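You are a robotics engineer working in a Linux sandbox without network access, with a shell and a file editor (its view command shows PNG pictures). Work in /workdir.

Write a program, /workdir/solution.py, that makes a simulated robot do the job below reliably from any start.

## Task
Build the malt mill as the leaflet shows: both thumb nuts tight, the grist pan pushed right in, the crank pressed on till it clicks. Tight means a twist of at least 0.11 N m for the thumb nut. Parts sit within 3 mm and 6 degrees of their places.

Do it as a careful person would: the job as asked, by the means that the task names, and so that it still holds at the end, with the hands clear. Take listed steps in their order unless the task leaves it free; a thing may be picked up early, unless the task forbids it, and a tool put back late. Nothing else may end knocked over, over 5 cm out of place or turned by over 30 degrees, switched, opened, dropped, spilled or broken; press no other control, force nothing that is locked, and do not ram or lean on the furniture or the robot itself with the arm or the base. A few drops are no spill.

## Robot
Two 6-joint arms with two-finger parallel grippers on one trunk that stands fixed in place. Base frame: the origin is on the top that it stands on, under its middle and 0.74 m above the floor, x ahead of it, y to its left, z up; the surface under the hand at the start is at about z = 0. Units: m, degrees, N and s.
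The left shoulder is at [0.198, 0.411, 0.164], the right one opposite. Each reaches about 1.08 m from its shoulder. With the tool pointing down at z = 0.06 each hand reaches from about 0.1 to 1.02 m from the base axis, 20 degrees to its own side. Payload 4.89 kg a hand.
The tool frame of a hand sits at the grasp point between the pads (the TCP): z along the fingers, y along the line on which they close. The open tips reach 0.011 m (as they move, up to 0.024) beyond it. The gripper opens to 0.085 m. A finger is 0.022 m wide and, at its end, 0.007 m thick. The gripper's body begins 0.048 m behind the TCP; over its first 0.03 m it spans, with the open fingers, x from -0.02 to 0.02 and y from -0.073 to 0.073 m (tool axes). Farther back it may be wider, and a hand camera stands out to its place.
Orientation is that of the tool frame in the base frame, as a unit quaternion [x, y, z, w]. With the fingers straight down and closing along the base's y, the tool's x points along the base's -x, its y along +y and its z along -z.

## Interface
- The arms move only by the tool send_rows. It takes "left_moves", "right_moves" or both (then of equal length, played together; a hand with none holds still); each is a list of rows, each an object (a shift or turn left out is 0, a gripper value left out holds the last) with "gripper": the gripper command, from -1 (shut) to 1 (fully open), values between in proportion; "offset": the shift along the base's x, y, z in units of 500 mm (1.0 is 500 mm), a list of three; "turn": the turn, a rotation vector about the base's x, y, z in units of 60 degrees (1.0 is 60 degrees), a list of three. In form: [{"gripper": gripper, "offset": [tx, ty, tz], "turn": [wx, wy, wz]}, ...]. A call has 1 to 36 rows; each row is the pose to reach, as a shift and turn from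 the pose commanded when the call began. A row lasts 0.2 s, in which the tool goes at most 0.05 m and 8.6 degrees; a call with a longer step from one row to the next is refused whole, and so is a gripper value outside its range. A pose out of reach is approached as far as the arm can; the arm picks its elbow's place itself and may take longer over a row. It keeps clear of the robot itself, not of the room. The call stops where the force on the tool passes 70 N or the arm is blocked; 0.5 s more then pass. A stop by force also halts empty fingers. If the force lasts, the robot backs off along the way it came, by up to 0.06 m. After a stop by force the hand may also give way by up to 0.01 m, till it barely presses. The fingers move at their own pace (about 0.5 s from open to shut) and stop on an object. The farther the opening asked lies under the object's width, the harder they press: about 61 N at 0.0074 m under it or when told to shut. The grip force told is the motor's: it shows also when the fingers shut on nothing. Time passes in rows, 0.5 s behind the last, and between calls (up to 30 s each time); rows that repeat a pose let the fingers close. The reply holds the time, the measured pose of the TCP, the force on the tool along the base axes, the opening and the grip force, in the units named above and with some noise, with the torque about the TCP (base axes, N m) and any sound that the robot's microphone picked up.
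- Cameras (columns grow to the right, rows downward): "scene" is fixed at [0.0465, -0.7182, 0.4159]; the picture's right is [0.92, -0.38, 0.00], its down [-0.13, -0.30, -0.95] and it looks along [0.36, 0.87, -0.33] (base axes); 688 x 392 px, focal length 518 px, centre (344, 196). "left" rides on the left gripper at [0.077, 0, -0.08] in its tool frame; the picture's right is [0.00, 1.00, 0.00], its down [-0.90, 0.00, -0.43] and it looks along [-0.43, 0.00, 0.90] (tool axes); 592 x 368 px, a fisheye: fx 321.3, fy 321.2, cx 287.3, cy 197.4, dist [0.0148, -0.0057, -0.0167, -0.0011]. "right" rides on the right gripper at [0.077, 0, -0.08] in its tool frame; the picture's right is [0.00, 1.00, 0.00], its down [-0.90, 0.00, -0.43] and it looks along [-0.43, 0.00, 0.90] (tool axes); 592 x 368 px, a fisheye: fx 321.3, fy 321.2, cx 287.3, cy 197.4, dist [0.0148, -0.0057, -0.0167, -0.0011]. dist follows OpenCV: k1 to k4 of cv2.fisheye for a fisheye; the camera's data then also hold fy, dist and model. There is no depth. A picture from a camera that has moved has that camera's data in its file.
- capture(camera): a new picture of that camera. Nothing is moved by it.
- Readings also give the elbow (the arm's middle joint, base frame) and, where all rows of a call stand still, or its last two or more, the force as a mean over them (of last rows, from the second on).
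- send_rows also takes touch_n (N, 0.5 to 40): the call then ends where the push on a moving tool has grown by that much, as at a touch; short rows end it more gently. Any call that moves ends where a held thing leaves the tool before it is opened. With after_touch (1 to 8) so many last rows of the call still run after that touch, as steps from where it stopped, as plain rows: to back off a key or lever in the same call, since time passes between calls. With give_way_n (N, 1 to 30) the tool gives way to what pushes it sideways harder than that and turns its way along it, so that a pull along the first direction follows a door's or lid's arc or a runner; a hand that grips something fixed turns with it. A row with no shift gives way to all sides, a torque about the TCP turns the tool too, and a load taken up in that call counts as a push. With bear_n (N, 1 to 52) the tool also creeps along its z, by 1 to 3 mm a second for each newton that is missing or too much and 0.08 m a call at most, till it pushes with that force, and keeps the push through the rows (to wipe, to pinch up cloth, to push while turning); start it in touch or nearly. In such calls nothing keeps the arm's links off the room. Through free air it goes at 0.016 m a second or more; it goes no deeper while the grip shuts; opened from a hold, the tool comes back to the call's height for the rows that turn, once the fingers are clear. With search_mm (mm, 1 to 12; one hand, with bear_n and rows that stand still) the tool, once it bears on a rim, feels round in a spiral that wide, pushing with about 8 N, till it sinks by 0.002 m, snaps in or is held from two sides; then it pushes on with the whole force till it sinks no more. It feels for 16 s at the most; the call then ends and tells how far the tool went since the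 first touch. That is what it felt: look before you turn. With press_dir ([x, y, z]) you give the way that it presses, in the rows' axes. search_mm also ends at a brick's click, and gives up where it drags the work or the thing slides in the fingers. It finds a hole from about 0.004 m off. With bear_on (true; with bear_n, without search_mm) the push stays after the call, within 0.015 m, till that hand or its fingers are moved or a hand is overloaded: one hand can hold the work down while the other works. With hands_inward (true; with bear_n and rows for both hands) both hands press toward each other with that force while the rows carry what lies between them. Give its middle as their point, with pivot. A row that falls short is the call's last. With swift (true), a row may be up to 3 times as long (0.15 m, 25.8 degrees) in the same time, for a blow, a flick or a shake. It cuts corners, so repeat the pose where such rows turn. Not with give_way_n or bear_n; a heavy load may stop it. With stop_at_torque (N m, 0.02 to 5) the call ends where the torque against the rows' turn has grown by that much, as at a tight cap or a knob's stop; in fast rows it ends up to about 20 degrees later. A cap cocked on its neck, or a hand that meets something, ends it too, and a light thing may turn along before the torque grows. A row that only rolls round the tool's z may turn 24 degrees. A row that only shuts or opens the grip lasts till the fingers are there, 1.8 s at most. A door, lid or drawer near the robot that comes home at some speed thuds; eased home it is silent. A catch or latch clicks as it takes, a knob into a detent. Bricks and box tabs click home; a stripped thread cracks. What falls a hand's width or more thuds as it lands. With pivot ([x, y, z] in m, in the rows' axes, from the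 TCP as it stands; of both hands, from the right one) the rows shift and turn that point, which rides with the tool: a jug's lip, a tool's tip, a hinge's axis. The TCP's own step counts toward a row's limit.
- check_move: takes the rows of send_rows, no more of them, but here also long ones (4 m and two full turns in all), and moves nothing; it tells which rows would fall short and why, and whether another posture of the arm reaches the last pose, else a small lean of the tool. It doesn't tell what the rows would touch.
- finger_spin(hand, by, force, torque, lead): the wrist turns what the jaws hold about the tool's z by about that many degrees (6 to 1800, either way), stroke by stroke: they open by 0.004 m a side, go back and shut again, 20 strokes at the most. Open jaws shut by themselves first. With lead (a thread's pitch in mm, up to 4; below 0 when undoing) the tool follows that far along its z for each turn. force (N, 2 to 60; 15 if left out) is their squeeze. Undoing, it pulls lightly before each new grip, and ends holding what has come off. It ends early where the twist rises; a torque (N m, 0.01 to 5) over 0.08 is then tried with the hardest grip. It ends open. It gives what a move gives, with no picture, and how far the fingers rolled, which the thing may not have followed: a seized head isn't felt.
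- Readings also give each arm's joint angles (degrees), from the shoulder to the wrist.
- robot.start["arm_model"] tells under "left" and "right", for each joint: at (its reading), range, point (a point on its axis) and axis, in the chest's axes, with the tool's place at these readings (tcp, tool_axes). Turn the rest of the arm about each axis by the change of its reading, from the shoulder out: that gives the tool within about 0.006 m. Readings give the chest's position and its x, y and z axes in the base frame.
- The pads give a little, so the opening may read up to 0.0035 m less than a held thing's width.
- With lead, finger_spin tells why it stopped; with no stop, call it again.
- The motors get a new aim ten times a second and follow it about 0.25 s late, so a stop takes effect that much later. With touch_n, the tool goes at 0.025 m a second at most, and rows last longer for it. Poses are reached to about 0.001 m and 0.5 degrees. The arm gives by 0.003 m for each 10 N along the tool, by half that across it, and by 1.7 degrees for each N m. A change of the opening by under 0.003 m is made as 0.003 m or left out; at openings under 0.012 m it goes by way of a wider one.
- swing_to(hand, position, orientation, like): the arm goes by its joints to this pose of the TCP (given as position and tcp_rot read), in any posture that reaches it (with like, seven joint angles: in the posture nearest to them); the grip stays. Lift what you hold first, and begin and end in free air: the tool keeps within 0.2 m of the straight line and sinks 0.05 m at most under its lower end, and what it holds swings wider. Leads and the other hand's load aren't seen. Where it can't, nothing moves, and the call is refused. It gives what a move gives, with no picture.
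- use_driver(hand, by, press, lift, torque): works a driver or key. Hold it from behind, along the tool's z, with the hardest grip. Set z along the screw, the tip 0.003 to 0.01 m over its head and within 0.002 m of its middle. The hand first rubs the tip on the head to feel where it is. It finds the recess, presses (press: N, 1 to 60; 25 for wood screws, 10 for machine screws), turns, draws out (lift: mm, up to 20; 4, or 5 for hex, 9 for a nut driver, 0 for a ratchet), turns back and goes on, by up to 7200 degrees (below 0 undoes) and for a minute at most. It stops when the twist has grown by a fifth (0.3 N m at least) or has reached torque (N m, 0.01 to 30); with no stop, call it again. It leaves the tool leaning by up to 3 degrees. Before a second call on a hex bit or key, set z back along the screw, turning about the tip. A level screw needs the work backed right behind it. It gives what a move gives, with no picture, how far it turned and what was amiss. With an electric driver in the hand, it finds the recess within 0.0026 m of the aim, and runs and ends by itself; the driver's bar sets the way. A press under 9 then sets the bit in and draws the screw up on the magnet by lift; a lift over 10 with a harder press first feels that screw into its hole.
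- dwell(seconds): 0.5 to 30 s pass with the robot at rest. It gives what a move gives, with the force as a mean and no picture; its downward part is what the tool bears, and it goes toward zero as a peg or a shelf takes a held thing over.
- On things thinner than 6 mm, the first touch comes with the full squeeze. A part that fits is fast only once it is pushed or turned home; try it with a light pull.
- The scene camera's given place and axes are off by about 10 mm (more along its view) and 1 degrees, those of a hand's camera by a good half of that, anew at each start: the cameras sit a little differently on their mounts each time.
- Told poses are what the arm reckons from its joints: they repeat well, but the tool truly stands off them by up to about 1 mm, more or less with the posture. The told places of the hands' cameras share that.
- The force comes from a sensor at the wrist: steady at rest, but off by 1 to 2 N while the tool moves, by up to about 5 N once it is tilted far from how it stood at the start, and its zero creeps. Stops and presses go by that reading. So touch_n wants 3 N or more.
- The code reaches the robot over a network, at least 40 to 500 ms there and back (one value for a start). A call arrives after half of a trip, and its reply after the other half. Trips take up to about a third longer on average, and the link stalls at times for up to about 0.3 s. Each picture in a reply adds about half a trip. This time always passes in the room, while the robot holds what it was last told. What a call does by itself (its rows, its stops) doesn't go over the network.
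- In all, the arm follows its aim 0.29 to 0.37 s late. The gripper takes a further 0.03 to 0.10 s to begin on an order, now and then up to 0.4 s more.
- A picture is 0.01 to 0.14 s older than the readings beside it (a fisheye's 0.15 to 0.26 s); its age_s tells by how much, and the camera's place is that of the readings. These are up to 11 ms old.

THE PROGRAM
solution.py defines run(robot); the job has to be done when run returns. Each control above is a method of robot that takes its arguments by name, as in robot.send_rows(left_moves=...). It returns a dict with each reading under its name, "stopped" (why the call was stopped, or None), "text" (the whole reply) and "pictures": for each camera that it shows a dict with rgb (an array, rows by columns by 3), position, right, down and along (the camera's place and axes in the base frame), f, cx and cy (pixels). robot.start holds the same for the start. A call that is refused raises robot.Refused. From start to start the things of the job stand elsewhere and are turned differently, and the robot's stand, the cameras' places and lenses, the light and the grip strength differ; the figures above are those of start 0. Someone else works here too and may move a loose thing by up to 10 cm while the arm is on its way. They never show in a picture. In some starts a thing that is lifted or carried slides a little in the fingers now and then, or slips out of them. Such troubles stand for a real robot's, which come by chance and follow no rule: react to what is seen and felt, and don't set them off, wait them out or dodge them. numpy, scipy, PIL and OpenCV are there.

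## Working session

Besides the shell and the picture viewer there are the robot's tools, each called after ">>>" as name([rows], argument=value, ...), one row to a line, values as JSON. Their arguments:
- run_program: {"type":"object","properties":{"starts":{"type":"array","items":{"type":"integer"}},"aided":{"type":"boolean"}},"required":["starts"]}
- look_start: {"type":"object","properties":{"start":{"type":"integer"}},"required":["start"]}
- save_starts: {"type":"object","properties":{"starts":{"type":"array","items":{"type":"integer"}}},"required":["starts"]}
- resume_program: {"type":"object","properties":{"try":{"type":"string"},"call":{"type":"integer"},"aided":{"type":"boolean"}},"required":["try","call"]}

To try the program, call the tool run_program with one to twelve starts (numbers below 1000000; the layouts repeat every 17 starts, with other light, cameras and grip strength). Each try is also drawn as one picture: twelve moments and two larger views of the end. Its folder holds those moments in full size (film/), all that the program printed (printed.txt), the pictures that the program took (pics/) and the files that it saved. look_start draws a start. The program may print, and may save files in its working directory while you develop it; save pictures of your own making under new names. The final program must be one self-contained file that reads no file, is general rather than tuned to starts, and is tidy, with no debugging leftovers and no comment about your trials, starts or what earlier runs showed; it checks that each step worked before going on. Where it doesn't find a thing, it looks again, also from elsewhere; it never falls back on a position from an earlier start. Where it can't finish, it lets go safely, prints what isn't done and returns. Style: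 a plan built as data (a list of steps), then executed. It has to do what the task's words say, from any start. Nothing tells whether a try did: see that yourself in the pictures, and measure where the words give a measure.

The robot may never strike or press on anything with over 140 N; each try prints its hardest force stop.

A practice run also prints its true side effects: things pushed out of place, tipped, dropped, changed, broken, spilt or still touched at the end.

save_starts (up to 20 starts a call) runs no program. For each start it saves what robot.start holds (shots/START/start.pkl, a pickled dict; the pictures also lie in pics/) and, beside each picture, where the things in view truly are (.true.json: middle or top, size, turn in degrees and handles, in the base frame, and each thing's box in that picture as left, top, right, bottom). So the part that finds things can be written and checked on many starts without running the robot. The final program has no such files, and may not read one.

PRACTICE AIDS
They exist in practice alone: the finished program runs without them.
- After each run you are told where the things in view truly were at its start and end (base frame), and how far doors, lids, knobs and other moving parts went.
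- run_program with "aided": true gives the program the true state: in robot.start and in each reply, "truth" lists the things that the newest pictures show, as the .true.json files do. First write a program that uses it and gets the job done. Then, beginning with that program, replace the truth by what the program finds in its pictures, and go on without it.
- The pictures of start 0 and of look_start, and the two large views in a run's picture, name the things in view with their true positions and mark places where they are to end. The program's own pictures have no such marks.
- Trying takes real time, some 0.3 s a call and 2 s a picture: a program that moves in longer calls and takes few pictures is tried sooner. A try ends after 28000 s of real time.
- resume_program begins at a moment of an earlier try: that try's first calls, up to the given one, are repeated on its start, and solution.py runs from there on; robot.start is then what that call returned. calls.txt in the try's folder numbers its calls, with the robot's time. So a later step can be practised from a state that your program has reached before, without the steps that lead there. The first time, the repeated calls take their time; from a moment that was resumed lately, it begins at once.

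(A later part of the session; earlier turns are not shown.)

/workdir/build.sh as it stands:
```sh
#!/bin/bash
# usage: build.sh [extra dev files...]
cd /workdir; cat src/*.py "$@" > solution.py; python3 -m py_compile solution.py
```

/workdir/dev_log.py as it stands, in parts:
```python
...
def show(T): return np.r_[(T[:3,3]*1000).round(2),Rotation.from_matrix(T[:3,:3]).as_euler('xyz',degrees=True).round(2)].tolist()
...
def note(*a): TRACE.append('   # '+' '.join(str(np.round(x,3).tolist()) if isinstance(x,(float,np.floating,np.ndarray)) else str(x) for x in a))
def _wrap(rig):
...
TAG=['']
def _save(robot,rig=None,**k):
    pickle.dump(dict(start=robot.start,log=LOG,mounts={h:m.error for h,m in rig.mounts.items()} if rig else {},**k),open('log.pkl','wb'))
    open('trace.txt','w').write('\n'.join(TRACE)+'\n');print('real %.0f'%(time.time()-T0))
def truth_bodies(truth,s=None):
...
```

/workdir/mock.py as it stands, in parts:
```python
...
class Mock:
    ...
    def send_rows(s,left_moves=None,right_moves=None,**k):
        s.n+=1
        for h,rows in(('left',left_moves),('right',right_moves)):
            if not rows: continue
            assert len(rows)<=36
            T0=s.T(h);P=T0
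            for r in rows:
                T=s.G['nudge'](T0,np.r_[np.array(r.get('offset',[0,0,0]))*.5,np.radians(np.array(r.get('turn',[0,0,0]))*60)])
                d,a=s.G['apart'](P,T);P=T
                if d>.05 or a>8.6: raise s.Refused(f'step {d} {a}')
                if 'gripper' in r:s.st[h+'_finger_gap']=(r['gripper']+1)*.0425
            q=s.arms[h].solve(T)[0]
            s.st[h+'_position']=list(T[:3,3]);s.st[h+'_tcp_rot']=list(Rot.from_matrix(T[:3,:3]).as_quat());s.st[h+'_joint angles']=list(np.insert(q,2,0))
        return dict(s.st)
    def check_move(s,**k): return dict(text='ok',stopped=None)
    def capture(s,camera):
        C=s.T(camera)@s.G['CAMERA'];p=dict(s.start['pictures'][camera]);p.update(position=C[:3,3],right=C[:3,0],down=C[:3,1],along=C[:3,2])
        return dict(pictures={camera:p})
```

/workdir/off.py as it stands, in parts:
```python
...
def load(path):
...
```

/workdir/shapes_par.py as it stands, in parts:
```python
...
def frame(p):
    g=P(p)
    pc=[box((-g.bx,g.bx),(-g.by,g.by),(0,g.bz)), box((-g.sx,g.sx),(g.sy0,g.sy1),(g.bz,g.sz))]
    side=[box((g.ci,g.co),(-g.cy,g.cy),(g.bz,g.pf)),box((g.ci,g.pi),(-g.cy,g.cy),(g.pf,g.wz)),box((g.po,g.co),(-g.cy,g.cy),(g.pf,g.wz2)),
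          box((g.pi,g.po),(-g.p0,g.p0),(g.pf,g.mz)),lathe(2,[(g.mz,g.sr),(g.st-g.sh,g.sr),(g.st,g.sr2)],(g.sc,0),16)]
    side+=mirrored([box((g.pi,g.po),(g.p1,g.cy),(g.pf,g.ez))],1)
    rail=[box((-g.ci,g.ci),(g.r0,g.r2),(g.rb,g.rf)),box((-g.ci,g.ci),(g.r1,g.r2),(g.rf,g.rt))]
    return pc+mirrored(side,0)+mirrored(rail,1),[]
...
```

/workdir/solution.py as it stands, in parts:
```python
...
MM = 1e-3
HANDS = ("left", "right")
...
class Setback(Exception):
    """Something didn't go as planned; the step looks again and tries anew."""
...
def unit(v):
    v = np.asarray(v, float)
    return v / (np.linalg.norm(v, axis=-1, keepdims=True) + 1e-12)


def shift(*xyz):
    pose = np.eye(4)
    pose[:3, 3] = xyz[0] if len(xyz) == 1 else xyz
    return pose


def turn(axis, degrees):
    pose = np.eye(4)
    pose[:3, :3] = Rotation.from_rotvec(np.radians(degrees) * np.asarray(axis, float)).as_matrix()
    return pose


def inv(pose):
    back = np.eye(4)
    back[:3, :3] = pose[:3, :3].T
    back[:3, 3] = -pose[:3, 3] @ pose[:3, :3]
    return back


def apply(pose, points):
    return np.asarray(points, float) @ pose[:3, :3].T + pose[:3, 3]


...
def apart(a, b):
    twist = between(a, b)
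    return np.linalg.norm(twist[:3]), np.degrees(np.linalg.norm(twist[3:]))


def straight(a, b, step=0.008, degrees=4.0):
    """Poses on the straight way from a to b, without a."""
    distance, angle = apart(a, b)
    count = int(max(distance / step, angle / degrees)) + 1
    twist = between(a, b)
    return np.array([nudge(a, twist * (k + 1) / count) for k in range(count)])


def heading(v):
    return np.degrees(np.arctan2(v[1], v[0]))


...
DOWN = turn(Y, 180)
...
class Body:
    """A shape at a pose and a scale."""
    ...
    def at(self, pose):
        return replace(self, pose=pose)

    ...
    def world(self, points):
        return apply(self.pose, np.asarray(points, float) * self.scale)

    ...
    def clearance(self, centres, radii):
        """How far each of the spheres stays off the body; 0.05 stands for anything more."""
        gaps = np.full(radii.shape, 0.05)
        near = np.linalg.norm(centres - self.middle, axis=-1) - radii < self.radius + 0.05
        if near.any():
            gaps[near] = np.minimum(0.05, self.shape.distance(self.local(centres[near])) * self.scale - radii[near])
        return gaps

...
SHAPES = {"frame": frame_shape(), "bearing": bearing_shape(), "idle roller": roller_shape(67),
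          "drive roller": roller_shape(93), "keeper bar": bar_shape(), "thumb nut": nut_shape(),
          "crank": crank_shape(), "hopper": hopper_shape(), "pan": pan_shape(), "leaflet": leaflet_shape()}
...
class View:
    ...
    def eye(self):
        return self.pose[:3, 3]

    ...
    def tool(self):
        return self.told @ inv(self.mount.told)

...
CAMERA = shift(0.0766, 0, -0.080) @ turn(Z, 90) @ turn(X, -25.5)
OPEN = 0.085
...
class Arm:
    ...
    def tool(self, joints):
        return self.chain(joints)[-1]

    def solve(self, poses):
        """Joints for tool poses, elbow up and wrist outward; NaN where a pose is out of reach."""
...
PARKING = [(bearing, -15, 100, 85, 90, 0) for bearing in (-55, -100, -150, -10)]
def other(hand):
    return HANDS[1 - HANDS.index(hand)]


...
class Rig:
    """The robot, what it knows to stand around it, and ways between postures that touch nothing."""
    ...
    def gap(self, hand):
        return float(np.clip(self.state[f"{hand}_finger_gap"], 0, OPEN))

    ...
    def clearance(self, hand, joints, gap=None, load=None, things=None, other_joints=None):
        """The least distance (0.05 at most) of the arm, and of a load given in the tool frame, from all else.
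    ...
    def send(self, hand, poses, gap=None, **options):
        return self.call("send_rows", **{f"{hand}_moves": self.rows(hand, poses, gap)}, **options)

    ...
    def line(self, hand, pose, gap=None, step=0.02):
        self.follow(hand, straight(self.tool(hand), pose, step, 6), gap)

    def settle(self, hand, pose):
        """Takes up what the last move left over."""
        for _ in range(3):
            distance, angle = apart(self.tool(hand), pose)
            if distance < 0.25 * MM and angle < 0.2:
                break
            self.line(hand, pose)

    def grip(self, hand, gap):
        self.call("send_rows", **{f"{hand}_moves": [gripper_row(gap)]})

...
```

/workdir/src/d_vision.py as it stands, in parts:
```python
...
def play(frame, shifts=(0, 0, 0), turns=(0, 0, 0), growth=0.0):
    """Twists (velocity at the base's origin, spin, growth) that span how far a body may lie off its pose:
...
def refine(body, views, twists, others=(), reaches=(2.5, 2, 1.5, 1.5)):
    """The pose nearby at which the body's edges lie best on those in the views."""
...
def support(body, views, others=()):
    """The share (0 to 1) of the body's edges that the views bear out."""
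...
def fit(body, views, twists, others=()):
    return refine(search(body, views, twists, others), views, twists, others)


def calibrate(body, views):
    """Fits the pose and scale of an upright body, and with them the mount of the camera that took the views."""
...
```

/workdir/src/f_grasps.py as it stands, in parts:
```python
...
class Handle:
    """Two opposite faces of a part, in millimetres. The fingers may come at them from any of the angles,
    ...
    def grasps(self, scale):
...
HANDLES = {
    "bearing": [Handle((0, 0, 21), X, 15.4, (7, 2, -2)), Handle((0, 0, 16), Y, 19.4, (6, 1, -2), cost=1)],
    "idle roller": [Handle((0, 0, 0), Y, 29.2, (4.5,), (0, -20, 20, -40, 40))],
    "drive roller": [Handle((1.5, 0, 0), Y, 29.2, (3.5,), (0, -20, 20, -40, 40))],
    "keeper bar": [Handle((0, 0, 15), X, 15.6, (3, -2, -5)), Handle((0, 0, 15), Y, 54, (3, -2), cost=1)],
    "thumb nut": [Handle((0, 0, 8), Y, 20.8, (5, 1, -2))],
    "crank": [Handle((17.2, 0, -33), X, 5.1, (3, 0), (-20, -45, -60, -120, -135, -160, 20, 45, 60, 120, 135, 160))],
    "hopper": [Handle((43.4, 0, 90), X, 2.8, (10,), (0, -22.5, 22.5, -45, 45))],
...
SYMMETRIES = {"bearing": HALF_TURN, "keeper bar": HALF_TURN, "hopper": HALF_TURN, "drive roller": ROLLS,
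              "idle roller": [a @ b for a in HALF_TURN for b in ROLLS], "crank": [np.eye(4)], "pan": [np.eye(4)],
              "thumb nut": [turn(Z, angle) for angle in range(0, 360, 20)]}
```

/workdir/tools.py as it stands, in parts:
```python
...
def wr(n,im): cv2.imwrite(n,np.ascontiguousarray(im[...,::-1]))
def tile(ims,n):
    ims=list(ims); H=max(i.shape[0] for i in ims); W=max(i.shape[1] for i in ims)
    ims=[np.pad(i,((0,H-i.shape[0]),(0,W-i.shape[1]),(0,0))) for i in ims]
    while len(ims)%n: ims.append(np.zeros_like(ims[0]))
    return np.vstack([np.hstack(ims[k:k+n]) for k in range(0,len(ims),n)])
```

```bash
cd /workdir && python3 - <<'E'
s=open('src/f_grasps.py').read()
s=s.replace('''[Handle((17.2, 0, -33), X, 5.1, (3, 0), (-20, -45, -60, -120, -135, -160, 20, 45, 60, 120, 135, 160))]''','''[Handle((17.2, 0, -26), X, 5.1, (7, 4), (-90, -110, 90, 110))]''')
s=s.replace('"crank": [np.eye(4)]','"crank": [np.eye(4)]')
s=s.replace('''Handle((0, 0, 15), X, 15.6, (3, -2, -5))''','''Handle((0, 0, 15), X, 15.6, (1.5, -2, -5))''')
open('src/f_grasps.py','w').write(s)
E
cat > src/i_job.py <<'E'


# ---------------------------------------------------------------- the job

@dataclass(frozen=True)
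class Step:
    """One part of the leaflet: where it sits in the frame (mm), from where it is brought in (mm from the
    seat), the method of the job that puts it home, and the turns about its origin that it may go in with."""
    name: str
    kind: str
    seat: tuple
    entry: tuple
    action: str
    turns: tuple = None


PLAN = [
    Step("rear left bearing", "bearing", (-57.4, 15.1, 79), (0, 0, 14), "insert"),
    Step("rear right bearing", "bearing", (57.4, 15.1, 79), (0, 0, 14), "insert"),
    Step("front left bearing", "bearing", (-57.4, -15.1, 79), (0, 0, 14), "insert"),
    Step("front right bearing", "bearing", (57.4, -15.1, 79), (0, 0, 14), "insert"),
    Step("idle roller", "idle roller", (0, 15.1, 94.5), (0, 0, 28), "lay"),
    Step("drive roller", "drive roller", (0, -15.1, 94.5), (0, 0, 30), "lay", (turn(X, 28),)),
    Step("left keeper bar", "keeper bar", (-57.4, 0, 101.2), (0, 0, 21), "insert"),
    Step("right keeper bar", "keeper bar", (57.4, 0, 101.2), (0, 0, 21), "insert"),
    Step("left thumb nut", "thumb nut", (-57.4, 0, 121.3), (0, 0, 11), "screw"),
    Step("right thumb nut", "thumb nut", (57.4, 0, 121.3), (0, 0, 11), "screw"),
    Step("crank", "crank", (78.5, -15.1, 94.5), (19, 0, 0), "press", tuple(turn(X, a) for a in (70, 90, 110, -70, -90, -110))),
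    Step("hopper", "hopper", (0, 0, 82.3), (0, 0, 30), "lay"),
    Step("grist pan", "pan", (0, 1.6, 17.5), (0, -112, 4), "slide"),
]

APPROACH, HOVER = 0.05, 0.03


@dataclass
class Transfer:
    """A way to take a part and put it down: the hand, the grasp, and the part's pose before and after."""
    hand: str
    grasp: Grasp
    part: Body
    source: np.ndarray
    target: np.ndarray
    cost: float


def opening(width):
    return min(OPEN, width + 0.016)


def tilt(pose):
    return np.degrees(np.arccos(np.clip(-pose[..., 2, 2], -1, 1)))


class Job:
    def __init__(self, robot):
        self.rig = Rig(robot)
        self.frame = None
        self.loose, self.fixtures, self.mounted = [], [], {}

    # -------- what stands where

    def seat(self, step):
        return self.frame.pose @ shift(np.array(step.seat) * MM * self.frame.scale)

    def assembly(self):
        return [self.frame] + [Body(SHAPES[step.kind], self.frame.pose @ pose, self.frame.scale, step.kind)
                               for step, pose in ((step, self.mounted.get(step.name)) for step in PLAN) if pose is not None]

    def things(self, *without):
        return [body for body in self.assembly() + self.loose + self.fixtures if body not in without]

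    def look(self, hand):
        return self.rig.capture(hand)

    def travel(self, hand, pose, gap=None):
        self.rig.things = self.things()
        goal = self.rig.arms[hand].solve(pose)[0]
        if np.isnan(goal).any():
            raise Setback(f"the {hand} arm doesn't reach there")
        self.rig.travel(hand, goal, gap)

    def park(self, hand):
        self.rig.things = self.things()
        self.rig.travel(hand, np.array(PARKING[0], float))

    # -------- choosing how to take a part

    def room(self, hand, poses, gap, things):
        """What it costs to stand at each of the tool poses; infinite where the hand can't."""
        joints = self.rig.arms[hand].solve(poses)
        joints[tilt(poses) > 62] = np.nan
        free = self.rig.clearance(hand, joints, gap, things=things, other_joints=np.array(PARKING[0], float))
        cost = (tilt(poses) / 30) ** 2 + 0.002 / (np.maximum(free, 0) + 0.002) + (joints[:, 5] / 170) ** 8
        return np.where(free > 0, cost, np.inf)

    def ways(self, hand, grasp, poses, lead, gap, things):
        """The best of a part's poses for a grasp, which also has to get there by way of the lead."""
        tools = np.array([pose @ grasp.tool for pose in poses])
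        cost = self.room(hand, tools, gap, things)
        good = np.flatnonzero(np.isfinite(cost))
        if len(good):
            cost[good] += 0.3 * self.room(hand, np.array([lead(tool) for tool in tools[good]]), gap, things)
        return cost.min(), poses[cost.argmin()]

    def transfers(self, part, targets, entry):
        found, things = [], self.things(part)
        sources = [part.pose @ symmetry for symmetry in SYMMETRIES[part.kind]]
        for hand, handle in itertools.product(HANDS, HANDLES[part.kind]):
            for grasp in handle.grasps(part.scale):
                take, source = self.ways(hand, grasp, sources, lambda tool: tool @ shift(0, 0, -APPROACH),
                                         opening(grasp.width), things)
                if np.isfinite(take):
                    put, target = self.ways(hand, grasp, targets, lambda tool: shift(entry) @ tool,
                                            grasp.width + 0.004, things)
                    if np.isfinite(put):
                        found.append(Transfer(hand, grasp, part, source, target, grasp.cost + take + put))
        return sorted(found, key=lambda transfer: transfer.cost)

    def entry(self, step):
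        return self.frame.pose[:3, :3] @ step.entry * MM * self.frame.scale

    def choose(self, step):
        seat = shift(0, 0, 0.005 * (step.kind == "drive roller")) @ self.seat(step)
        targets = [seat @ way for way in step.turns or SYMMETRIES[step.kind]]
        options = [transfer for part in self.loose if part.kind == step.kind
                   for transfer in self.transfers(part, targets, self.entry(step) + HOVER * Z)[:1]]
        if not options:
            raise Setback("no grasp fits")
        return min(options, key=lambda transfer: transfer.cost)

    # -------- taking and carrying

    def take(self, transfer):
        rig, hand, part, grasp = self.rig, transfer.hand, transfer.part, transfer.grasp
        part.pose = transfer.source
        self.park(other(hand))
        self.travel(hand, part.pose @ grasp.tool @ shift(0, 0, -APPROACH), opening(grasp.width))
        view = self.look(hand)
        seen = fit(part, [view], play(shift(part.middle), (5, 5, 0), (0, 0, 0 if part.kind == "thumb nut" else 5)), self.things(part))
        note("seen", show(inv(part.pose) @ seen.pose), support(seen, [view]))
        part.pose = seen.pose
        goal = part.pose @ grasp.tool
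        rig.line(hand, goal @ shift(0, 0, -0.03))
        rig.line(hand, goal, step=0.008)
        rig.settle(hand, goal)
        rig.grip(hand, 0)
        view = self.look(hand)
        seen = refine(part, [view], play(shift(part.middle), (1, 1, 0), (0, 0, 2)), self.things(part))
        rig.held[hand] = seen.at(inv(view.tool) @ seen.pose)
        note("held", show(grasp.tool @ rig.held[hand].pose), support(seen, [view]), "gap", rig.gap(hand) * 1e3, grasp.width * 1e3)
        self.loose.remove(part)
        rig.line(hand, shift(0, 0, 0.04) @ rig.tool(hand), step=0.012)

    def measure(self, hand):
        """Fits the frame and the held part anew, in one picture."""
        rig = self.rig
        view = self.look(hand)
        held = rig.held[hand].at(view.tool @ rig.held[hand].pose)
        free = fit(held, [view], play(view.tool, (4, 0.3, 4), (0.5, 5, 0.5)))
        tight = refine(held, [view], play(view.tool, (0.3, 0.2, 0.3), (0.3, 0.5, 0.3)))
        note("in hand free", show(inv(held.pose) @ free.pose), support(free, [view]), "tight", show(inv(held.pose) @ tight.pose), support(tight, [view]))
        distance, angle = apart(held.pose, free.pose)
        held = free if distance > 1.2 * MM or angle > 2 else tight
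        rig.held[hand] = held.at(inv(view.tool) @ held.pose)
        others = self.things(self.frame) + [held]
        seen = fit(self.frame, [view], play(shift(self.frame.middle), (3, 3, 0.2), (0, 0, 2)), others)
        note("frame", show(inv(self.frame.pose) @ seen.pose), support(seen, [view], others))
        self.frame.pose = seen.pose

    def bring(self, step, transfer):
        """Carries the held part to the step's entry; gives the tool's pose with the part in its seat."""
        rig, hand = self.rig, transfer.hand
        way = shift(self.seat(step)[:3, 3]) @ turn(Z, 0)
        relative = inv(self.frame.pose) @ transfer.target
        relative[:3, 3] = np.array(step.seat) * MM * self.frame.scale

        def home():
            return self.frame.pose @ relative @ inv(rig.held[hand].pose)

        self.travel(hand, shift(self.entry(step) + HOVER * Z) @ home())
        self.measure(hand)
        rig.line(hand, shift(self.entry(step)) @ home(), step=0.01)
        self.measure(hand)
        rig.line(hand, shift(self.entry(step)) @ home())
        rig.settle(hand, shift(self.entry(step)) @ home())
        return home(), relative

    def release(self, hand, width):
        rig = self.rig
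        rig.grip(hand, width + 0.005)
        rig.held[hand] = None
        rig.line(hand, rig.tool(hand) @ shift(0, 0, -APPROACH), step=0.012)
E
cat > ex5.py <<'E'
def aim(target,dist,yaw,pitch=0,roll=0):
    T=turn(Z,yaw)@DOWN@turn(Y,pitch)@turn(X,roll)
    C=T@CAMERA; d=apply(C,[0,-.1,1])-C[:3,3]
    return shift(np.asarray(target)-unit(d)*dist-C[:3,3])@T
def setup(robot):
    job=Job(robot);rig=job.rig;_wrap(rig)
    B=truth_bodies(robot.start['truth']);job.frame=[b for b in B if b.kind=='frame'][0];rig.table=job.frame.pose[2,3]
    job.fixtures=[b for b in B if b.kind=='leaflet'];job.loose=[b for b in B if b.kind not in('leaflet','frame')]
    for h in HANDS: job.park(h)
    TAG[0]='cal';fits=[]
    for h in HANDS:
        s=rig.arms[h].side;c=job.frame.world([0,0,.06]);q1=heading(c-rig.arms[h].base);vs=[]
        for yaw,p,r,d in((-140,0,0,.17),(-70,20,0,.36),(-30,-20,0,.18),(20,10,20,.36),(70,20,0,.18),(140,0,0,.2)):
            T=aim(c,d,q1-15*s+yaw,p,r)
            if rig.clearance(h,rig.arms[h].solve(T))[0]>.015:
                job.travel(h,T);vs.append(job.look(h))
        b=calibrate(job.frame,vs);note(h,len(vs),show(b.pose),b.scale,show(rig.mounts[h].error),support(b,vs));fits.append(b);job.park(h)
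    job.frame=fits[0];job.frame.scale=(fits[0].scale+fits[1].scale)/2;rig.table=job.frame.pose[2,3]
    for b in job.loose:
        b.scale=job.frame.scale;b.pose[2,3]=rig.table+{'crank':.0107,'idle roller':.0205,'drive roller':.0205}.get(b.kind,0)*b.scale
    return job
def rel(job,h,home): return (job.frame.pose[:3,:3].T@(job.rig.tool(h)[:3,3]-home[:3,3])*1e3).round(2)
def run(robot):
    job=setup(robot);rig=job.rig
    try:
      for k,step in enumerate(PLAN[:8]):
        TAG[0]=step.name;tr=job.choose(step);h=tr.hand;note('==',step.name,h,tr.cost)
        job.take(tr);home,relative=job.bring(step,tr)
        err=job.frame.pose[:3,:3]@np.array([(0,0,0),(0,0,0),(.8,0,0),(1,1.2,0),(0,0,0),(0,0,0),(0,0,0),(1.5,1,0)][k])*MM
        if err.any(): rig.line(h,shift(err)@rig.tool(h))
        r=rig.send(h,straight(rig.tool(h),shift(err-.0015*Z)@home,.002),touch_n=5);note('after touch',rel(job,h,home))
        if step.action=='insert' and rel(job,h,home)[2]>1.5:
            r=rig.send(h,[rig.tool(h)]*3,bear_n=10,search_mm=3,press_dir=[0,0,-1]);note('after search',rel(job,h,home))
        job.look(h)
        job.release(h,tr.grasp.width);job.mounted[step.name]=relative
        v=job.look(h);b=Body(SHAPES[step.kind],job.frame.pose@relative,job.frame.scale);o=job.assembly()[:-1]
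        c=fit(b,[v],play(b.pose,(1,1,4),(0 if 'roller' in step.kind else 2,2,1)),o);note('seated',show(inv(b.pose)@c.pose),support(c,[v],o))
    except Setback as e: print('SETBACK',e)
    _save(robot,rig,job=dict(frame=(job.frame.pose,job.frame.scale),mounted=job.mounted,loose=[(b.kind,b.pose) for b in job.loose]))
E
./build.sh dev_log.py ex5.py && cat > /tmp/mk.py <<'E'
import sys,os;sys.path.insert(0,'/workdir');os.makedirs('/tmp/m',exist_ok=True);os.chdir('/tmp/m')
import solution,mock,time
solution.calibrate=lambda b,v:b
solution.fit=solution.refine=lambda b,*a,**k:b
t=time.time();solution.run(mock.Mock(int(sys.argv[1]),vars(solution)));print(time.time()-t)
E
python3 - <<'E'
s=open('/workdir/mock.py').read()
s=s.replace("return dict(s.st)","s.st['stopped']=None;return dict(s.st)")
open('/workdir/mock.py','w').write(s)
E
python3 /tmp/mk.py 4; grep '==' /tmp/m/trace.txt
```

```text
real 12
12.35620903968811
   # == rear left bearing left 0.442
   # == rear right bearing right 0.445
   # == front left bearing right 0.448
   # == front right bearing right 2.021
   # == idle roller left 0.657
   # == drive roller left 2.046
   # == left keeper bar left 0.459
   # == right keeper bar right 0.459
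```

>>> run_program(starts=[4,22], aided=true)

```text
start 4: the program ran to its end; ended at 202 s after 98 calls; force stops 0; side effects: none; picture: runs/007_start4/film.png
truly, at the start (base frame, m): mill frame middle [0.356, 0.003, 0.055], turned -88.0 degrees; bronze bearing middle [0.251, 0.116, 0.007], turned 123.0 degrees; bronze bearing middle [0.246, 0.218, 0.007], turned 114.0 degrees; bronze bearing middle [0.233, -0.079, 0.007], turned -13.0 degrees; drive roller middle [0.414, -0.246, 0.011], turned -1.0 degrees; idle roller middle [0.484, -0.234, 0.011], turned 179.0 degrees; keeper bar middle [0.188, 0.035, 0.001], turned -171.0 degrees; keeper bar middle [0.333, 0.266, 0.001], turned -91.0 degrees; malt hopper middle [0.531, 0.145, 0.042], turned -125.0 degrees; grist pan middle [0.368, 0.436, 0.011], turned -94.0 degrees; thumb nut middle [0.151, -0.103, -0.001], turned 25.0 degrees; thumb nut middle [0.321, -0.15, -0.001], turned -18.0 degrees; mill crank middle [0.276, -0.33, 0.001], turned -16.0 degrees; leaflet middle [0.656, -0.267, 0.132], turned -91.0 degrees; roller cradle middle [0.449, -0.234, -0.004], turned -91.0 degrees
truly, at the end (base frame, m): mill frame middle [0.355, 0.003, 0.055], turned -88.0 degrees; bronze bearing middle [0.075, 0.288, 0.007], turned 21.0 degrees; bronze bearing middle [0.338, 0.061, 0.087], turned 92.0 degrees; bronze bearing middle [0.369, 0.062, 0.087], turned 93.0 degrees; bronze bearing middle [0.373, -0.054, 0.087], turned -88.0 degrees; drive roller middle [0.414, -0.246, 0.011], turned -1.0 degrees; idle roller middle [0.484, -0.234, 0.011], turned 179.0 degrees; keeper bar middle [0.188, 0.035, 0.001], turned -171.0 degrees; keeper bar middle [0.333, 0.266, 0.001], turned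 -91.0 degrees; malt hopper middle [0.531, 0.145, 0.042], turned -125.0 degrees; grist pan middle [0.368, 0.436, 0.011], turned -94.0 degrees; thumb nut middle [0.151, -0.103, -0.001], turned 25.0 degrees; thumb nut middle [0.321, -0.15, -0.001], turned -18.0 degrees; mill crank middle [0.276, -0.33, 0.001], turned -16.0 degrees; roller cradle middle [0.449, -0.234, -0.004], turned -91.0 degrees
SETBACK no grasp fits
real 150

start 22: the program ran to its end; ended at 135 s after 61 calls; force stops 0; side effects: none; picture: runs/007_start22/film.png
truly, at the start (base frame, m): mill frame middle [0.223, 0.113, 0.055], turned 13.0 degrees; bronze bearing middle [0.081, 0.047, 0.008], turned -28.0 degrees; bronze bearing middle [0.202, 0.247, 0.008], turned 165.0 degrees; bronze bearing middle [0.079, 0.216, 0.008], turned 121.0 degrees; bronze bearing middle [0.151, 0.371, 0.008], turned 145.0 degrees; drive roller middle [0.35, -0.088, 0.012], turned 35.0 degrees; idle roller middle [0.399, -0.039, 0.012], turned -145.0 degrees; keeper bar middle [0.485, 0.189, 0.002], turned -114.0 degrees; keeper bar middle [0.197, 0.38, 0.002], turned -5.0 degrees; malt hopper middle [0.422, 0.329, 0.042], turned -81.0 degrees; grist pan middle [0.257, 0.54, 0.012], turned -98.0 degrees; thumb nut middle [0.209, -0.145, 0.0], turned -84.0 degrees; thumb nut middle [0.164, -0.141, 0.0], turned 56.0 degrees; mill crank middle [0.247, -0.27, 0.002], turned -28.0 degrees; leaflet middle [0.607, -0.157, 0.135], turned -83.0 degrees; roller cradle middle [0.371, -0.059, -0.003], turned -55.0 degrees
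truly, at the end (base frame, m): mill frame middle [0.223, 0.113, 0.055], turned 13.0 degrees; bronze bearing middle [0.345, 0.432, 0.001], turned 2.0 degrees; bronze bearing middle [0.202, 0.247, 0.008], turned 165.0 degrees; bronze bearing middle [0.164, 0.115, 0.086], turned -167.0 degrees; bronze bearing middle [0.151, 0.371, 0.008], turned 145.0 degrees; drive roller middle [0.35, -0.088, 0.012], turned 35.0 degrees; idle roller middle [0.399, -0.039, 0.012], turned -145.0 degrees; keeper bar middle [0.485, 0.189, 0.002], turned -114.0 degrees; keeper bar middle [0.197, 0.38, 0.002], turned -5.0 degrees; malt hopper middle [0.422, 0.329, 0.042], turned -81.0 degrees; grist pan middle [0.257, 0.54, 0.012], turned -98.0 degrees; thumb nut middle [0.209, -0.145, 0.0], turned -84.0 degrees; thumb nut middle [0.164, -0.141, 0.0], turned 56.0 degrees; mill crank middle [0.247, -0.27, 0.002], turned -28.0 degrees; roller cradle middle [0.371, -0.059, -0.003], turned -55.0 degrees
SETBACK the right arm didn't get through: stopped in row 23 (right hand): the held thing left the tool; the commanded pose is now the measured one
real 94
```

```bash
cd /workdir && cut -c1-330 runs/007_start4/trace.txt | sed -n '28,200p' | grep -v "capture" | sed "s/'left_moves'/L/;s/'right_moves'/R/"; tail -12 runs/007_start22/trace.txt | cut -c1-400
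```

```text
25 t78.8  {L: 20} [246.2, 218.2, 79.6] F[-0.1, -0.5, 0.4] gap31.6 g0.0
   # seen [-0.52, 0.11, 0.0, 0.0, 0.0, 0.28] 0.58
27 t80.9  {L: 3} [245.9, 217.6, 58.6] F[0.1, -0.2, 1.5] gap31.6 g0.1
28 t82.9  {L: 5} [246.6, 217.2, 29.9] F[0.2, -0.7, 0.2] gap31.6 g0.0
29 t84.2  {L: 2} [245.5, 218.1, 28.9] F[0.3, -0.6, 0.0] gap31.6 g0.0
30 t85.6  {L: 2} [246.3, 216.9, 28.8] F[0.0, -0.3, -0.1] gap31.6 g0.0
31 t86.9  {L: 2} [246.7, 217.7, 29.6] F[0.3, -0.4, 0.3] gap31.6 g0.0
32 t88.3  {L: 1} [246.6, 217.7, 29.6] F[0.3, -0.7, 0.7] gap15.5 g74.4
   # held [-0.51, -0.07, -0.3, -0.41, 0.22, 0.28] 0.436 gap 15.5 15.69
34 t90.8  {L: 5} [245.7, 218.0, 70.0] F[-0.1, -0.2, -0.9] gap15.5 g74.5
35 t94.4  {L: 13} [368.9, 62.4, 153.8] F[0.1, -0.8, 0.2] gap15.5 g74.5
   # in hand free [0.24, -1.07, -1.05, -0.05, -0.32, -0.46] 0.437 tight [0.06, -0.1, 0.0, -0.04, -0.08, -0.0] 0.388
   # frame [0.02, 0.05, 0.22, 0.0, 0.0, 0.05] 0.612
37 t96.8  {L: 4} [366.9, 62.6, 125.4] F[0.2, -0.3, -0.1] gap15.5 g74.9
   # in hand free [0.05, 0.04, 0.13, -0.14, -0.17, -0.12] 0.456 tight [0.01, -0.02, 0.01, -0.05, -0.01, 0.0] 0.458
   # frame [0.0, 0.01, 0.37, 0.0, 0.0, -0.04] 0.595
39 t98.8  {L: 2} [367.9, 62.4, 126.5] F[0.0, -0.8, -0.1] gap15.5 g74.5
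40 t100.1  {L: 2} [366.8, 62.6, 124.9] F[0.0, -0.4, 0.1] gap15.5 g74.8
41 t101.5  {L: 2} [367.9, 62.8, 126.7] F[-0.2, -0.3, -0.6] gap15.5 g75.1
42 t102.8  {L: 2} [368.0, 62.9, 125.7] F[-0.3, -0.2, -0.1] gap15.5 g74.3
43 t104.8  {L: 8, 'touch_n': 5} [366.9, 62.5, 121.2] F[0.5, -0.6, 0.5] gap15.5 g74.4 {'stopped in row 5 (left hand)': "the force on the tool changed by as much as was asked; the commanded pose now lies on the row's line, as far along as the tool got"}
   # after touch [0.05, -0.48, 9.54]
44 t109.2  {L: 3, 'bear_n': 10, 'search_mm': 3, 'press_dir': [0, 0, -1]} [368.4, 62.5, 110.8] F[-0.2, -0.3, 1.2] gap15.5 g74.4 {'the left tool went since the first touch': [0.0013, 0.0, -0.0105], 'stopped in row 3 (left hand)': 'it sank and bears again, or is held from two sides; the commanded pose is now the measured
   # after search [0.12, 1.02, -0.86]
46 t111.1  {L: 1} [368.5, 62.4, 110.8] F[0.1, -0.4, 0.8] gap20.8 g0.0
47 t113.3  {L: 6} [367.5, 62.7, 160.6] F[0.4, -0.5, -0.3] gap20.8 g0.0
   # seated [-0.06, 0.67, -0.29, 1.16, 0.12, 0.57] 0.469
   # == rear right bearing right 0.444
49 t121.0  {L: 22} [388.2, 654.3, 366.6] F[0.7, -0.7, -0.4] gap20.8 g0.1
50 t126.8  {R: 24} [232.7, -79.3, 79.6] F[-0.3, -0.1, 0.6] gap31.9 g0.0
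   # seen [-0.38, -0.98, 0.0, 0.0, 0.0, -0.28] 0.43
52 t128.9  {R: 3} [232.6, -79.7, 58.5] F[-0.3, -0.3, 0.8] gap31.9 g0.0
53 t130.9  {R: 5} [232.2, -79.9, 29.3] F[-0.4, -0.1, 0.9] gap31.9 g0.1
54 t132.2  {R: 2} [232.2, -79.9, 29.4] F[-0.4, -0.5, 0.7] gap31.9 g0.1
55 t133.6  {R: 2} [232.2, -80.0, 29.4] F[-0.4, -0.3, 0.4] gap31.9 g0.0
56 t134.9  {R: 2} [233.2, -79.8, 29.4] F[-0.2, 0.0, 0.4] gap31.9 g0.0
57 t136.3  {R: 1} [233.3, -79.7, 29.5] F[-0.4, -0.1, 0.8] gap15.5 g74.7
   # held [-0.17, -0.07, -0.26, 0.18, -0.21, 0.42] 0.303 gap 15.5 15.69
59 t138.7  {R: 5} [233.1, -80.2, 69.0] F[-0.2, -0.4, -0.7] gap15.5 g75.0
60 t143.3  {R: 18} [373.7, -54.4, 154.5] F[-0.3, -0.4, 0.0] gap15.5 g74.7
   # in hand free [0.56, 2.25, -2.33, 0.1, -0.48, -0.41] 0.596 tight [0.03, -0.28, 0.02, -0.45, -0.01, -0.01] 0.479
   # frame [0.46, -0.38, -0.79, 0.0, 0.0, -0.34] 0.588
62 t145.8  {R: 4} [370.4, -55.5, 126.4] F[-0.4, -0.3, 0.3] gap15.5 g74.4
   # in hand free [0.06, -0.16, 0.14, 0.05, -0.11, -0.58] 0.519 tight [-0.03, -0.06, -0.01, -0.03, 0.03, -0.02] 0.513
   # frame [-0.11, 0.15, -0.42, 0.0, 0.0, -0.03] 0.585
64 t147.7  {R: 2} [370.8, -55.2, 126.3] F[-0.7, -0.3, 0.1] gap15.5 g75.2
65 t149.1  {R: 2} [370.7, -55.2, 126.3] F[-0.5, -0.2, 0.3] gap15.5 g74.5
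66 t150.4  {R: 2} [371.5, -55.3, 126.3] F[-0.7, -0.4, 0.0] gap15.5 g74.5
67 t151.8  {R: 2} [370.8, -55.2, 125.7] F[-0.8, -0.1, 0.0] gap15.5 g75.4
68 t153.7  {R: 8, 'touch_n': 5} [371.1, -54.9, 120.5] F[-0.1, -0.1, 1.2] gap15.5 g75.0 {'stopped in row 5 (right hand)': "the force on the tool changed by as much as was asked; the commanded pose now lies on the row's line, as far along as the tool got"}
   # after touch [-0.34, 0.2, 8.78]
69 t157.4  {R: 3, 'bear_n': 10, 'search_mm': 3, 'press_dir': [0, 0, -1]} [372.7, -54.5, 109.5] F[-0.5, -0.3, 1.2] gap15.5 g74.6 {'the right tool went since the first touch': [0.0017, 0.0006, -0.0109], 'stopped in row 3 (right hand)': 'it sank and bears again, or is held from two sides; the commanded pose is now the m
   # after search [-0.68, 1.82, -2.22]
71 t159.3  {R: 1} [372.7, -54.5, 109.5] F[-0.6, -0.2, 0.4] gap20.8 g0.0
72 t161.5  {R: 6} [372.1, -54.8, 159.5] F[-0.6, -0.3, 0.0] gap20.8 g0.1
   # seated [-0.21, -1.22, -0.23, -2.59, -0.12, -0.05] 0.501
   # == front left bearing right 0.453
74 t166.5  {R: 13} [251.4, 116.5, 79.3] F[-0.5, -0.4, 0.7] gap31.6 g0.0
   # seen [-0.73, 0.5, -0.0, 0.0, 0.0, -0.06] 0.527
76 t168.6  {R: 3} [251.1, 115.0, 58.5] F[-0.2, -0.2, 1.0] gap31.6 g0.1
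77 t170.6  {R: 5} [251.0, 115.2, 29.5] F[-0.3, -0.2, 0.6] gap31.6 g0.0
78 t172.0  {R: 2} [251.0, 115.2, 29.6] F[-0.4, -0.2, 0.5] gap31.6 g0.1
79 t173.3  {R: 2} [251.0, 115.2, 29.6] F[-0.6, -0.2, 0.5] gap31.6 g0.0
80 t174.7  {R: 2} [250.9, 115.1, 28.7] F[-0.1, 0.0, 0.7] gap31.6 g0.1
81 t176.1  {R: 1} [250.9, 114.8, 28.9] F[-0.4, -0.3, 1.1] gap16.1 g75.2
   # held [0.31, -0.39, 0.48, 0.01, -0.24, -0.23] 0.401 gap 16.1 15.69
83 t178.6  {R: 5} [250.8, 114.6, 69.2] F[-0.5, -0.2, -0.4] gap16.1 g75.3
84 t181.9  {R: 12} [337.2, 60.6, 152.6] F[-0.2, -0.2, 0.2] gap16.1 g74.2
   # in hand free [-0.32, -0.32, -0.72, 0.55, 0.01, 0.31] 0.466 tight [-0.06, 0.05, -0.06, 0.17, 0.05, -0.0] 0.497
   # frame [-0.0, 0.22, -0.38, 0.0, 0.0, -0.0] 0.522
86 t184.5  {R: 5} [337.0, 60.3, 122.8] F[-0.1, -0.5, 0.1] gap16.1 g74.7
   # in hand free [-0.74, -1.75, -1.76, -0.29, 0.49, 0.28] 0.564 tight [0.0, 0.12, -0.08, 0.2, 0.02, 0.0] 0.519
   # frame [0.15, -0.31, -0.02, 0.0, 0.0, 0.0] 0.486
88 t186.5  {R: 2} [336.3, 60.3, 123.5] F[-0.3, 0.0, -0.2] gap16.1 g75.0
89 t187.8  {R: 2} [335.1, 61.4, 124.2] F[-0.7, -0.1, -0.2] gap16.1 g74.9
90 t189.2  {R: 2} [335.2, 60.4, 125.1] F[-0.1, -0.2, -0.2] gap16.1 g74.9
91 t190.6  {R: 2} [335.8, 60.5, 123.6] F[-0.1, -0.1, -0.2] gap16.1 g74.7
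92 t191.9  {R: 2} [335.8, 60.5, 123.7] F[-0.2, -0.1, -0.2] gap16.1 g74.6
93 t194.1  {R: 8, 'touch_n': 5} [336.0, 60.0, 116.8] F[0.2, -0.2, 0.8] gap15.5 g74.9 {'stopped in row 7 (right hand)': "the force on the tool changed by as much as was asked; the commanded pose now lies on the row's line, as far along as the tool got"}
   # after touch [0.72, 0.44, 6.74]
94 t197.2  {R: 3, 'bear_n': 10, 'search_mm': 3, 'press_dir': [0, 0, -1]} [336.6, 60.5, 108.7] F[-0.7, -0.1, 1.5] gap15.5 g74.7 {'the right tool went since the first touch': [0.0001, 0.0003, -0.0079], 'stopped in row 3 (right hand)': 'it sank and bears again, or is held from two sides; the commanded pose is now the me
   # after search [0.25, 1.06, -1.36]
96 t199.1  {R: 1} [336.7, 60.5, 108.6] F[-0.4, -0.3, 0.5] gap20.8 g0.0
97 t201.2  {R: 6} [336.2, 60.3, 159.2] F[-0.2, 0.0, -0.1] gap20.8 g0.1
   # seated [0.3, 0.4, 0.15, 0.03, -1.56, 0.09] 0.471
52 capture right [14] rear right bearing
   # seen [0.4, 0.19, 0.0, 0.0, 0.0, 0.22] 0.558
53 t121.4  {'right_moves': 2} [90.8, 63.4, 55.9] F[-0.1, -2.1, 0.5] gap31.1 g0.0
54 t123.1  {'right_moves': 5} [84.3, 52.3, 29.1] F[-0.8, -1.7, 0.2] gap31.4 g0.0
55 t124.2  {'right_moves': 2} [84.3, 53.3, 28.1] F[-0.7, -1.8, 0.0] gap31.1 g0.0
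56 t125.2  {'right_moves': 2} [85.0, 53.1, 29.3] F[0.1, -2.0, 0.1] gap31.4 g0.0
57 t126.3  {'right_moves': 2} [84.4, 52.2, 28.2] F[0.5, -1.7, 0.0] gap31.4 g0.0
58 t127.6  {'right_moves': 1} [84.5, 52.3, 28.3] F[0.5, -1.9, 0.7] gap15.5 g81.7
59 capture right [15] rear right bearing
   # held [-0.37, 1.05, 0.17, 0.43, 0.08, -0.16] 0.286 gap 15.5 15.37
60 t129.4  {'right_moves': 5} [84.7, 52.4, 68.3] F[-0.2, -2.0, -0.6] gap15.5 g81.7
61 t135.0  {'right_moves': 28} [332.1, 164.2, 258.3] F[-0.5, -2.7, 1.2] gap0.0 g58.2 {'heard': 'thud', 'stopped in row 23 (right hand)': 'the held thing left the tool; the commanded pose is now the measured one'}
```

```bash
cd /workdir && cat > /tmp/s2.py <<'E'
import pickle,sys,cv2,numpy as np
sys.path.insert(0,'/workdir')
from tools import *
L=pickle.load(open(sys.argv[1],'rb'))['log']
idx=eval(sys.argv[2]);z=float(sys.argv[3]);n=int(sys.argv[4]);crop=eval(sys.argv[5]) if len(sys.argv)>5 else (0,592,0,368)
ims=[]
for i in idx:
    im=cv2.resize(L[i]['pic']['rgb'][crop[2]:crop[3],crop[0]:crop[1]],None,fx=z,fy=z,interpolation=cv2.INTER_AREA if z<1 else cv2.INTER_CUBIC)
    im=(255*(im/255)**.8).astype(np.uint8);cv2.putText(im,str(i),(3,18),0,.6,(0,255,255),2);ims.append(im)
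wr('/workdir/v/a.png',tile(ims,n))
E
grep capture runs/007_start4/trace.txt | tail -20 | tr '\n' ';'; python3 /tmp/s2.py runs/007_start4/log.pkl "[13,14,15,16,19,20,21,22,25,26,27,29]" 1.7 4 "(150,440,70,368)"
```

```text
20 capture right [7] cal;22 capture right [8] cal;26 capture left [9] rear left bearing;33 capture left [10] rear left bearing;36 capture left [11] rear left bearing;38 capture left [12] rear left bearing;45 capture left [13] rear left bearing;48 capture left [14] rear left bearing;51 capture right [15] rear right bearing;58 capture right [16] rear right bearing;61 capture right [17] rear right bearing;63 capture right [18] rear right bearing;70 capture right [19] rear right bearing;73 capture right [20] rear right bearing;75 capture right [21] front left bearing;82 capture right [22] front left bearing;85 capture right [23] front left bearing;87 capture right [24] front left bearing;95 capture right [25] front left bearing;98 capture right [26] front left bearing;Traceback (most recent call last):
  File "/tmp/s2.py", line 8, in <module>
    im=cv2.resize(L[i]['pic']['rgb'][crop[2]:crop[3],crop[0]:crop[1]],None,fx=z,fy=z,interpolation=cv2.INTER_AREA if z<1 else cv2.INTER_CUBIC)
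                  ~^^^
IndexError: list index out of range
```

View /workdir/v/a.png

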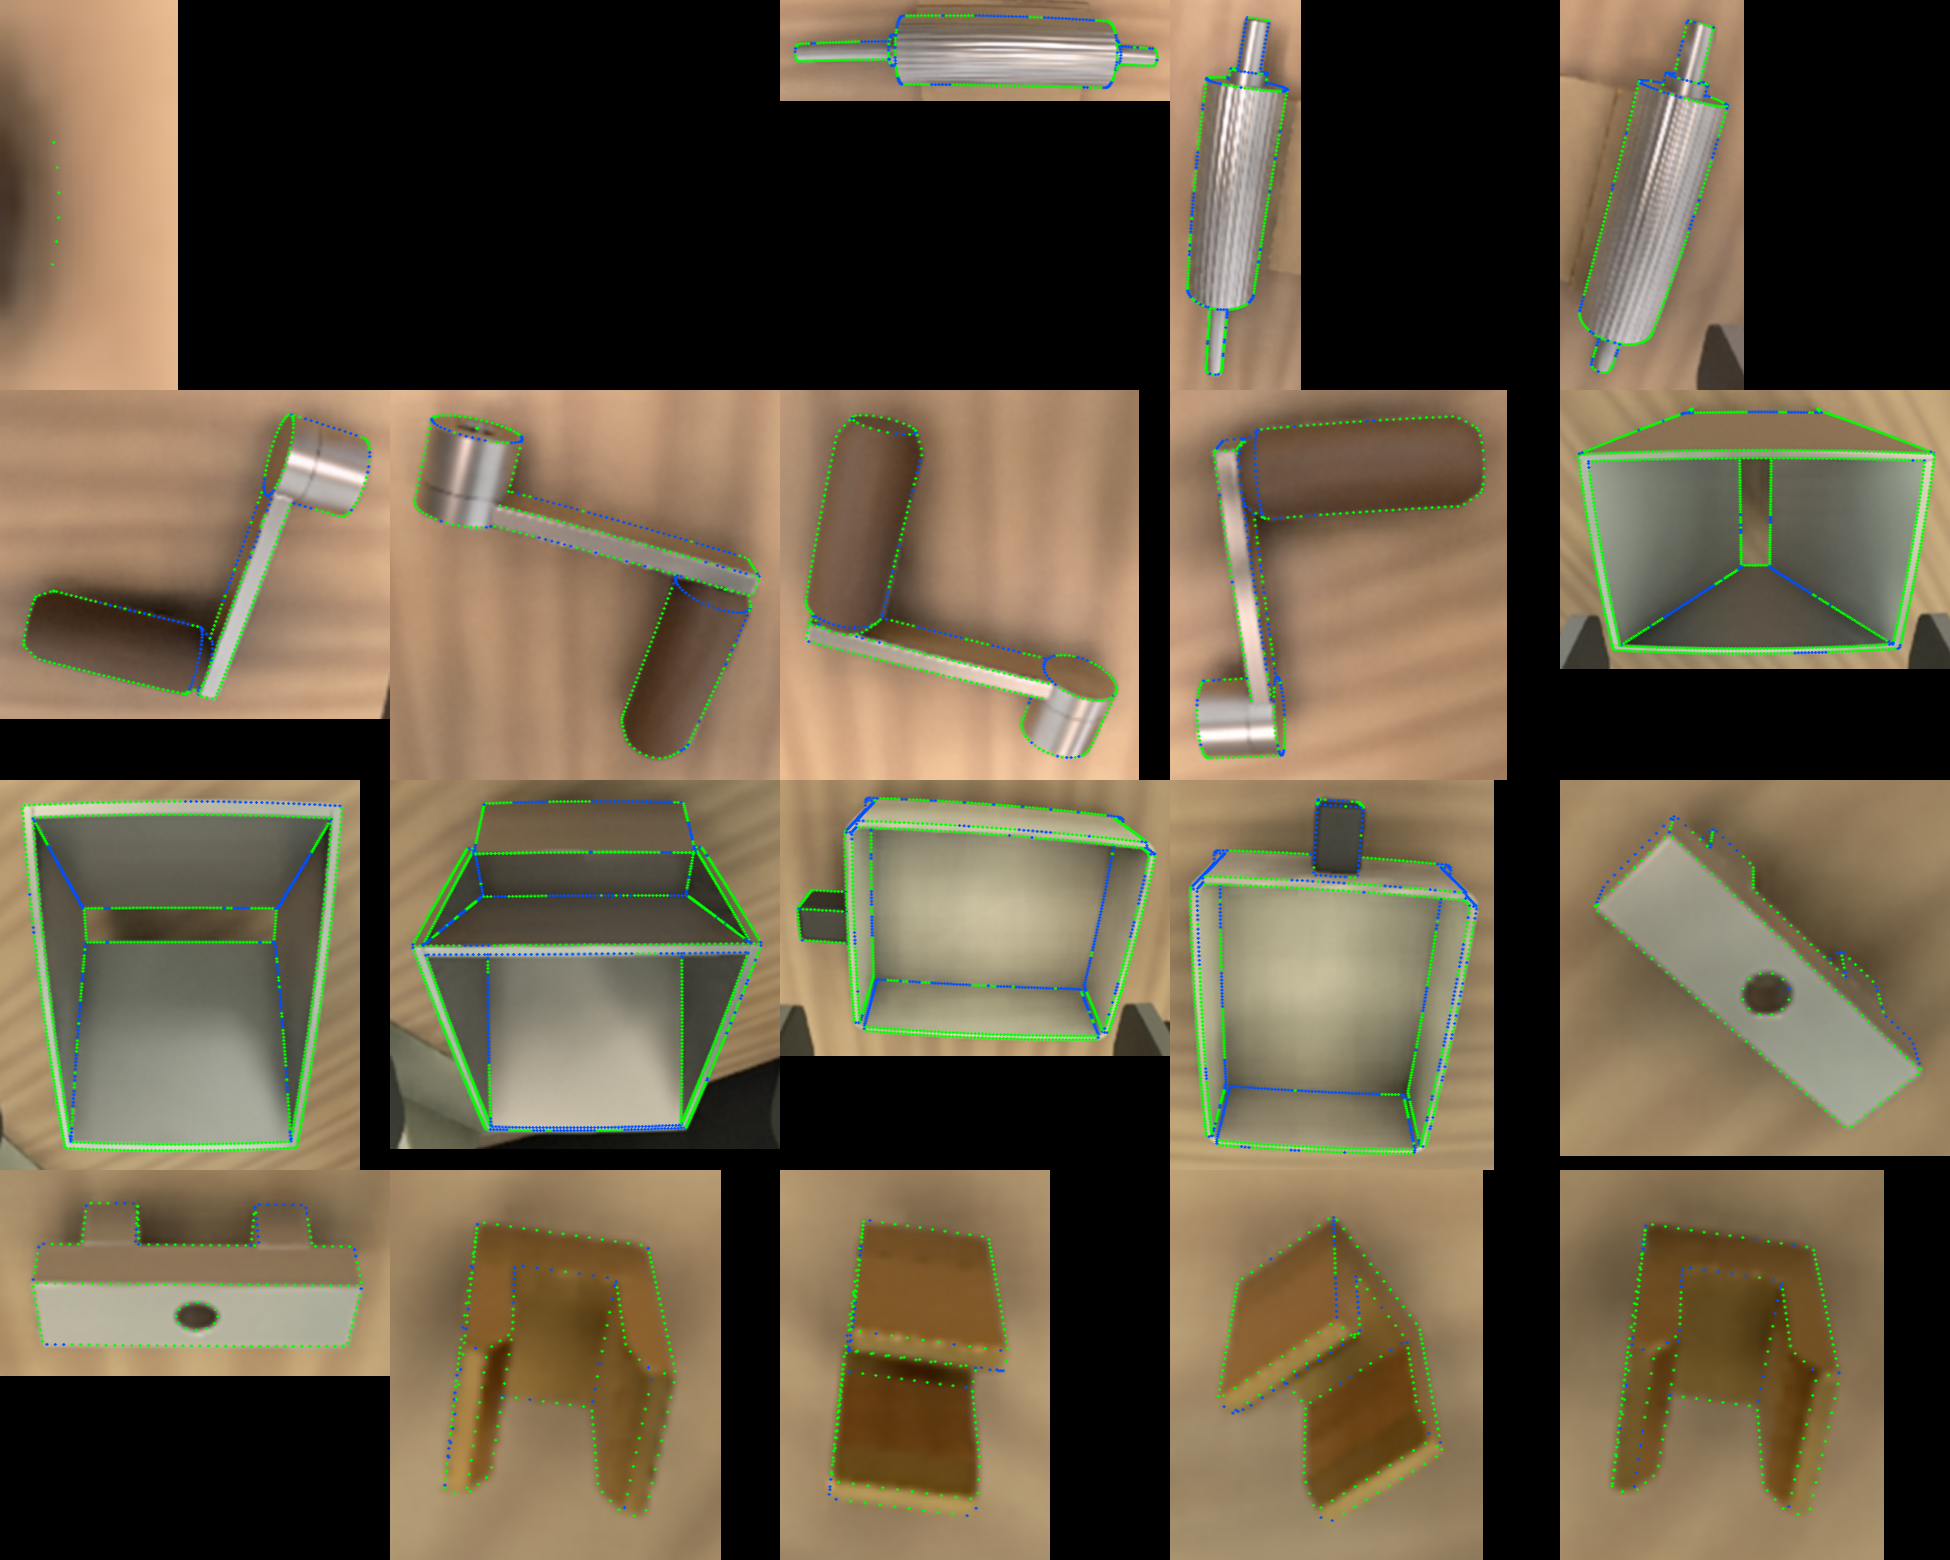

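```bash
cd /workdir && python3 /tmp/s2.py runs/007_start4/log.pkl "[10,11,12,14,16,17,18,20,22,23,24,26]" 1.4 4 "(150,440,70,368)"
```

```text
(no output)
```

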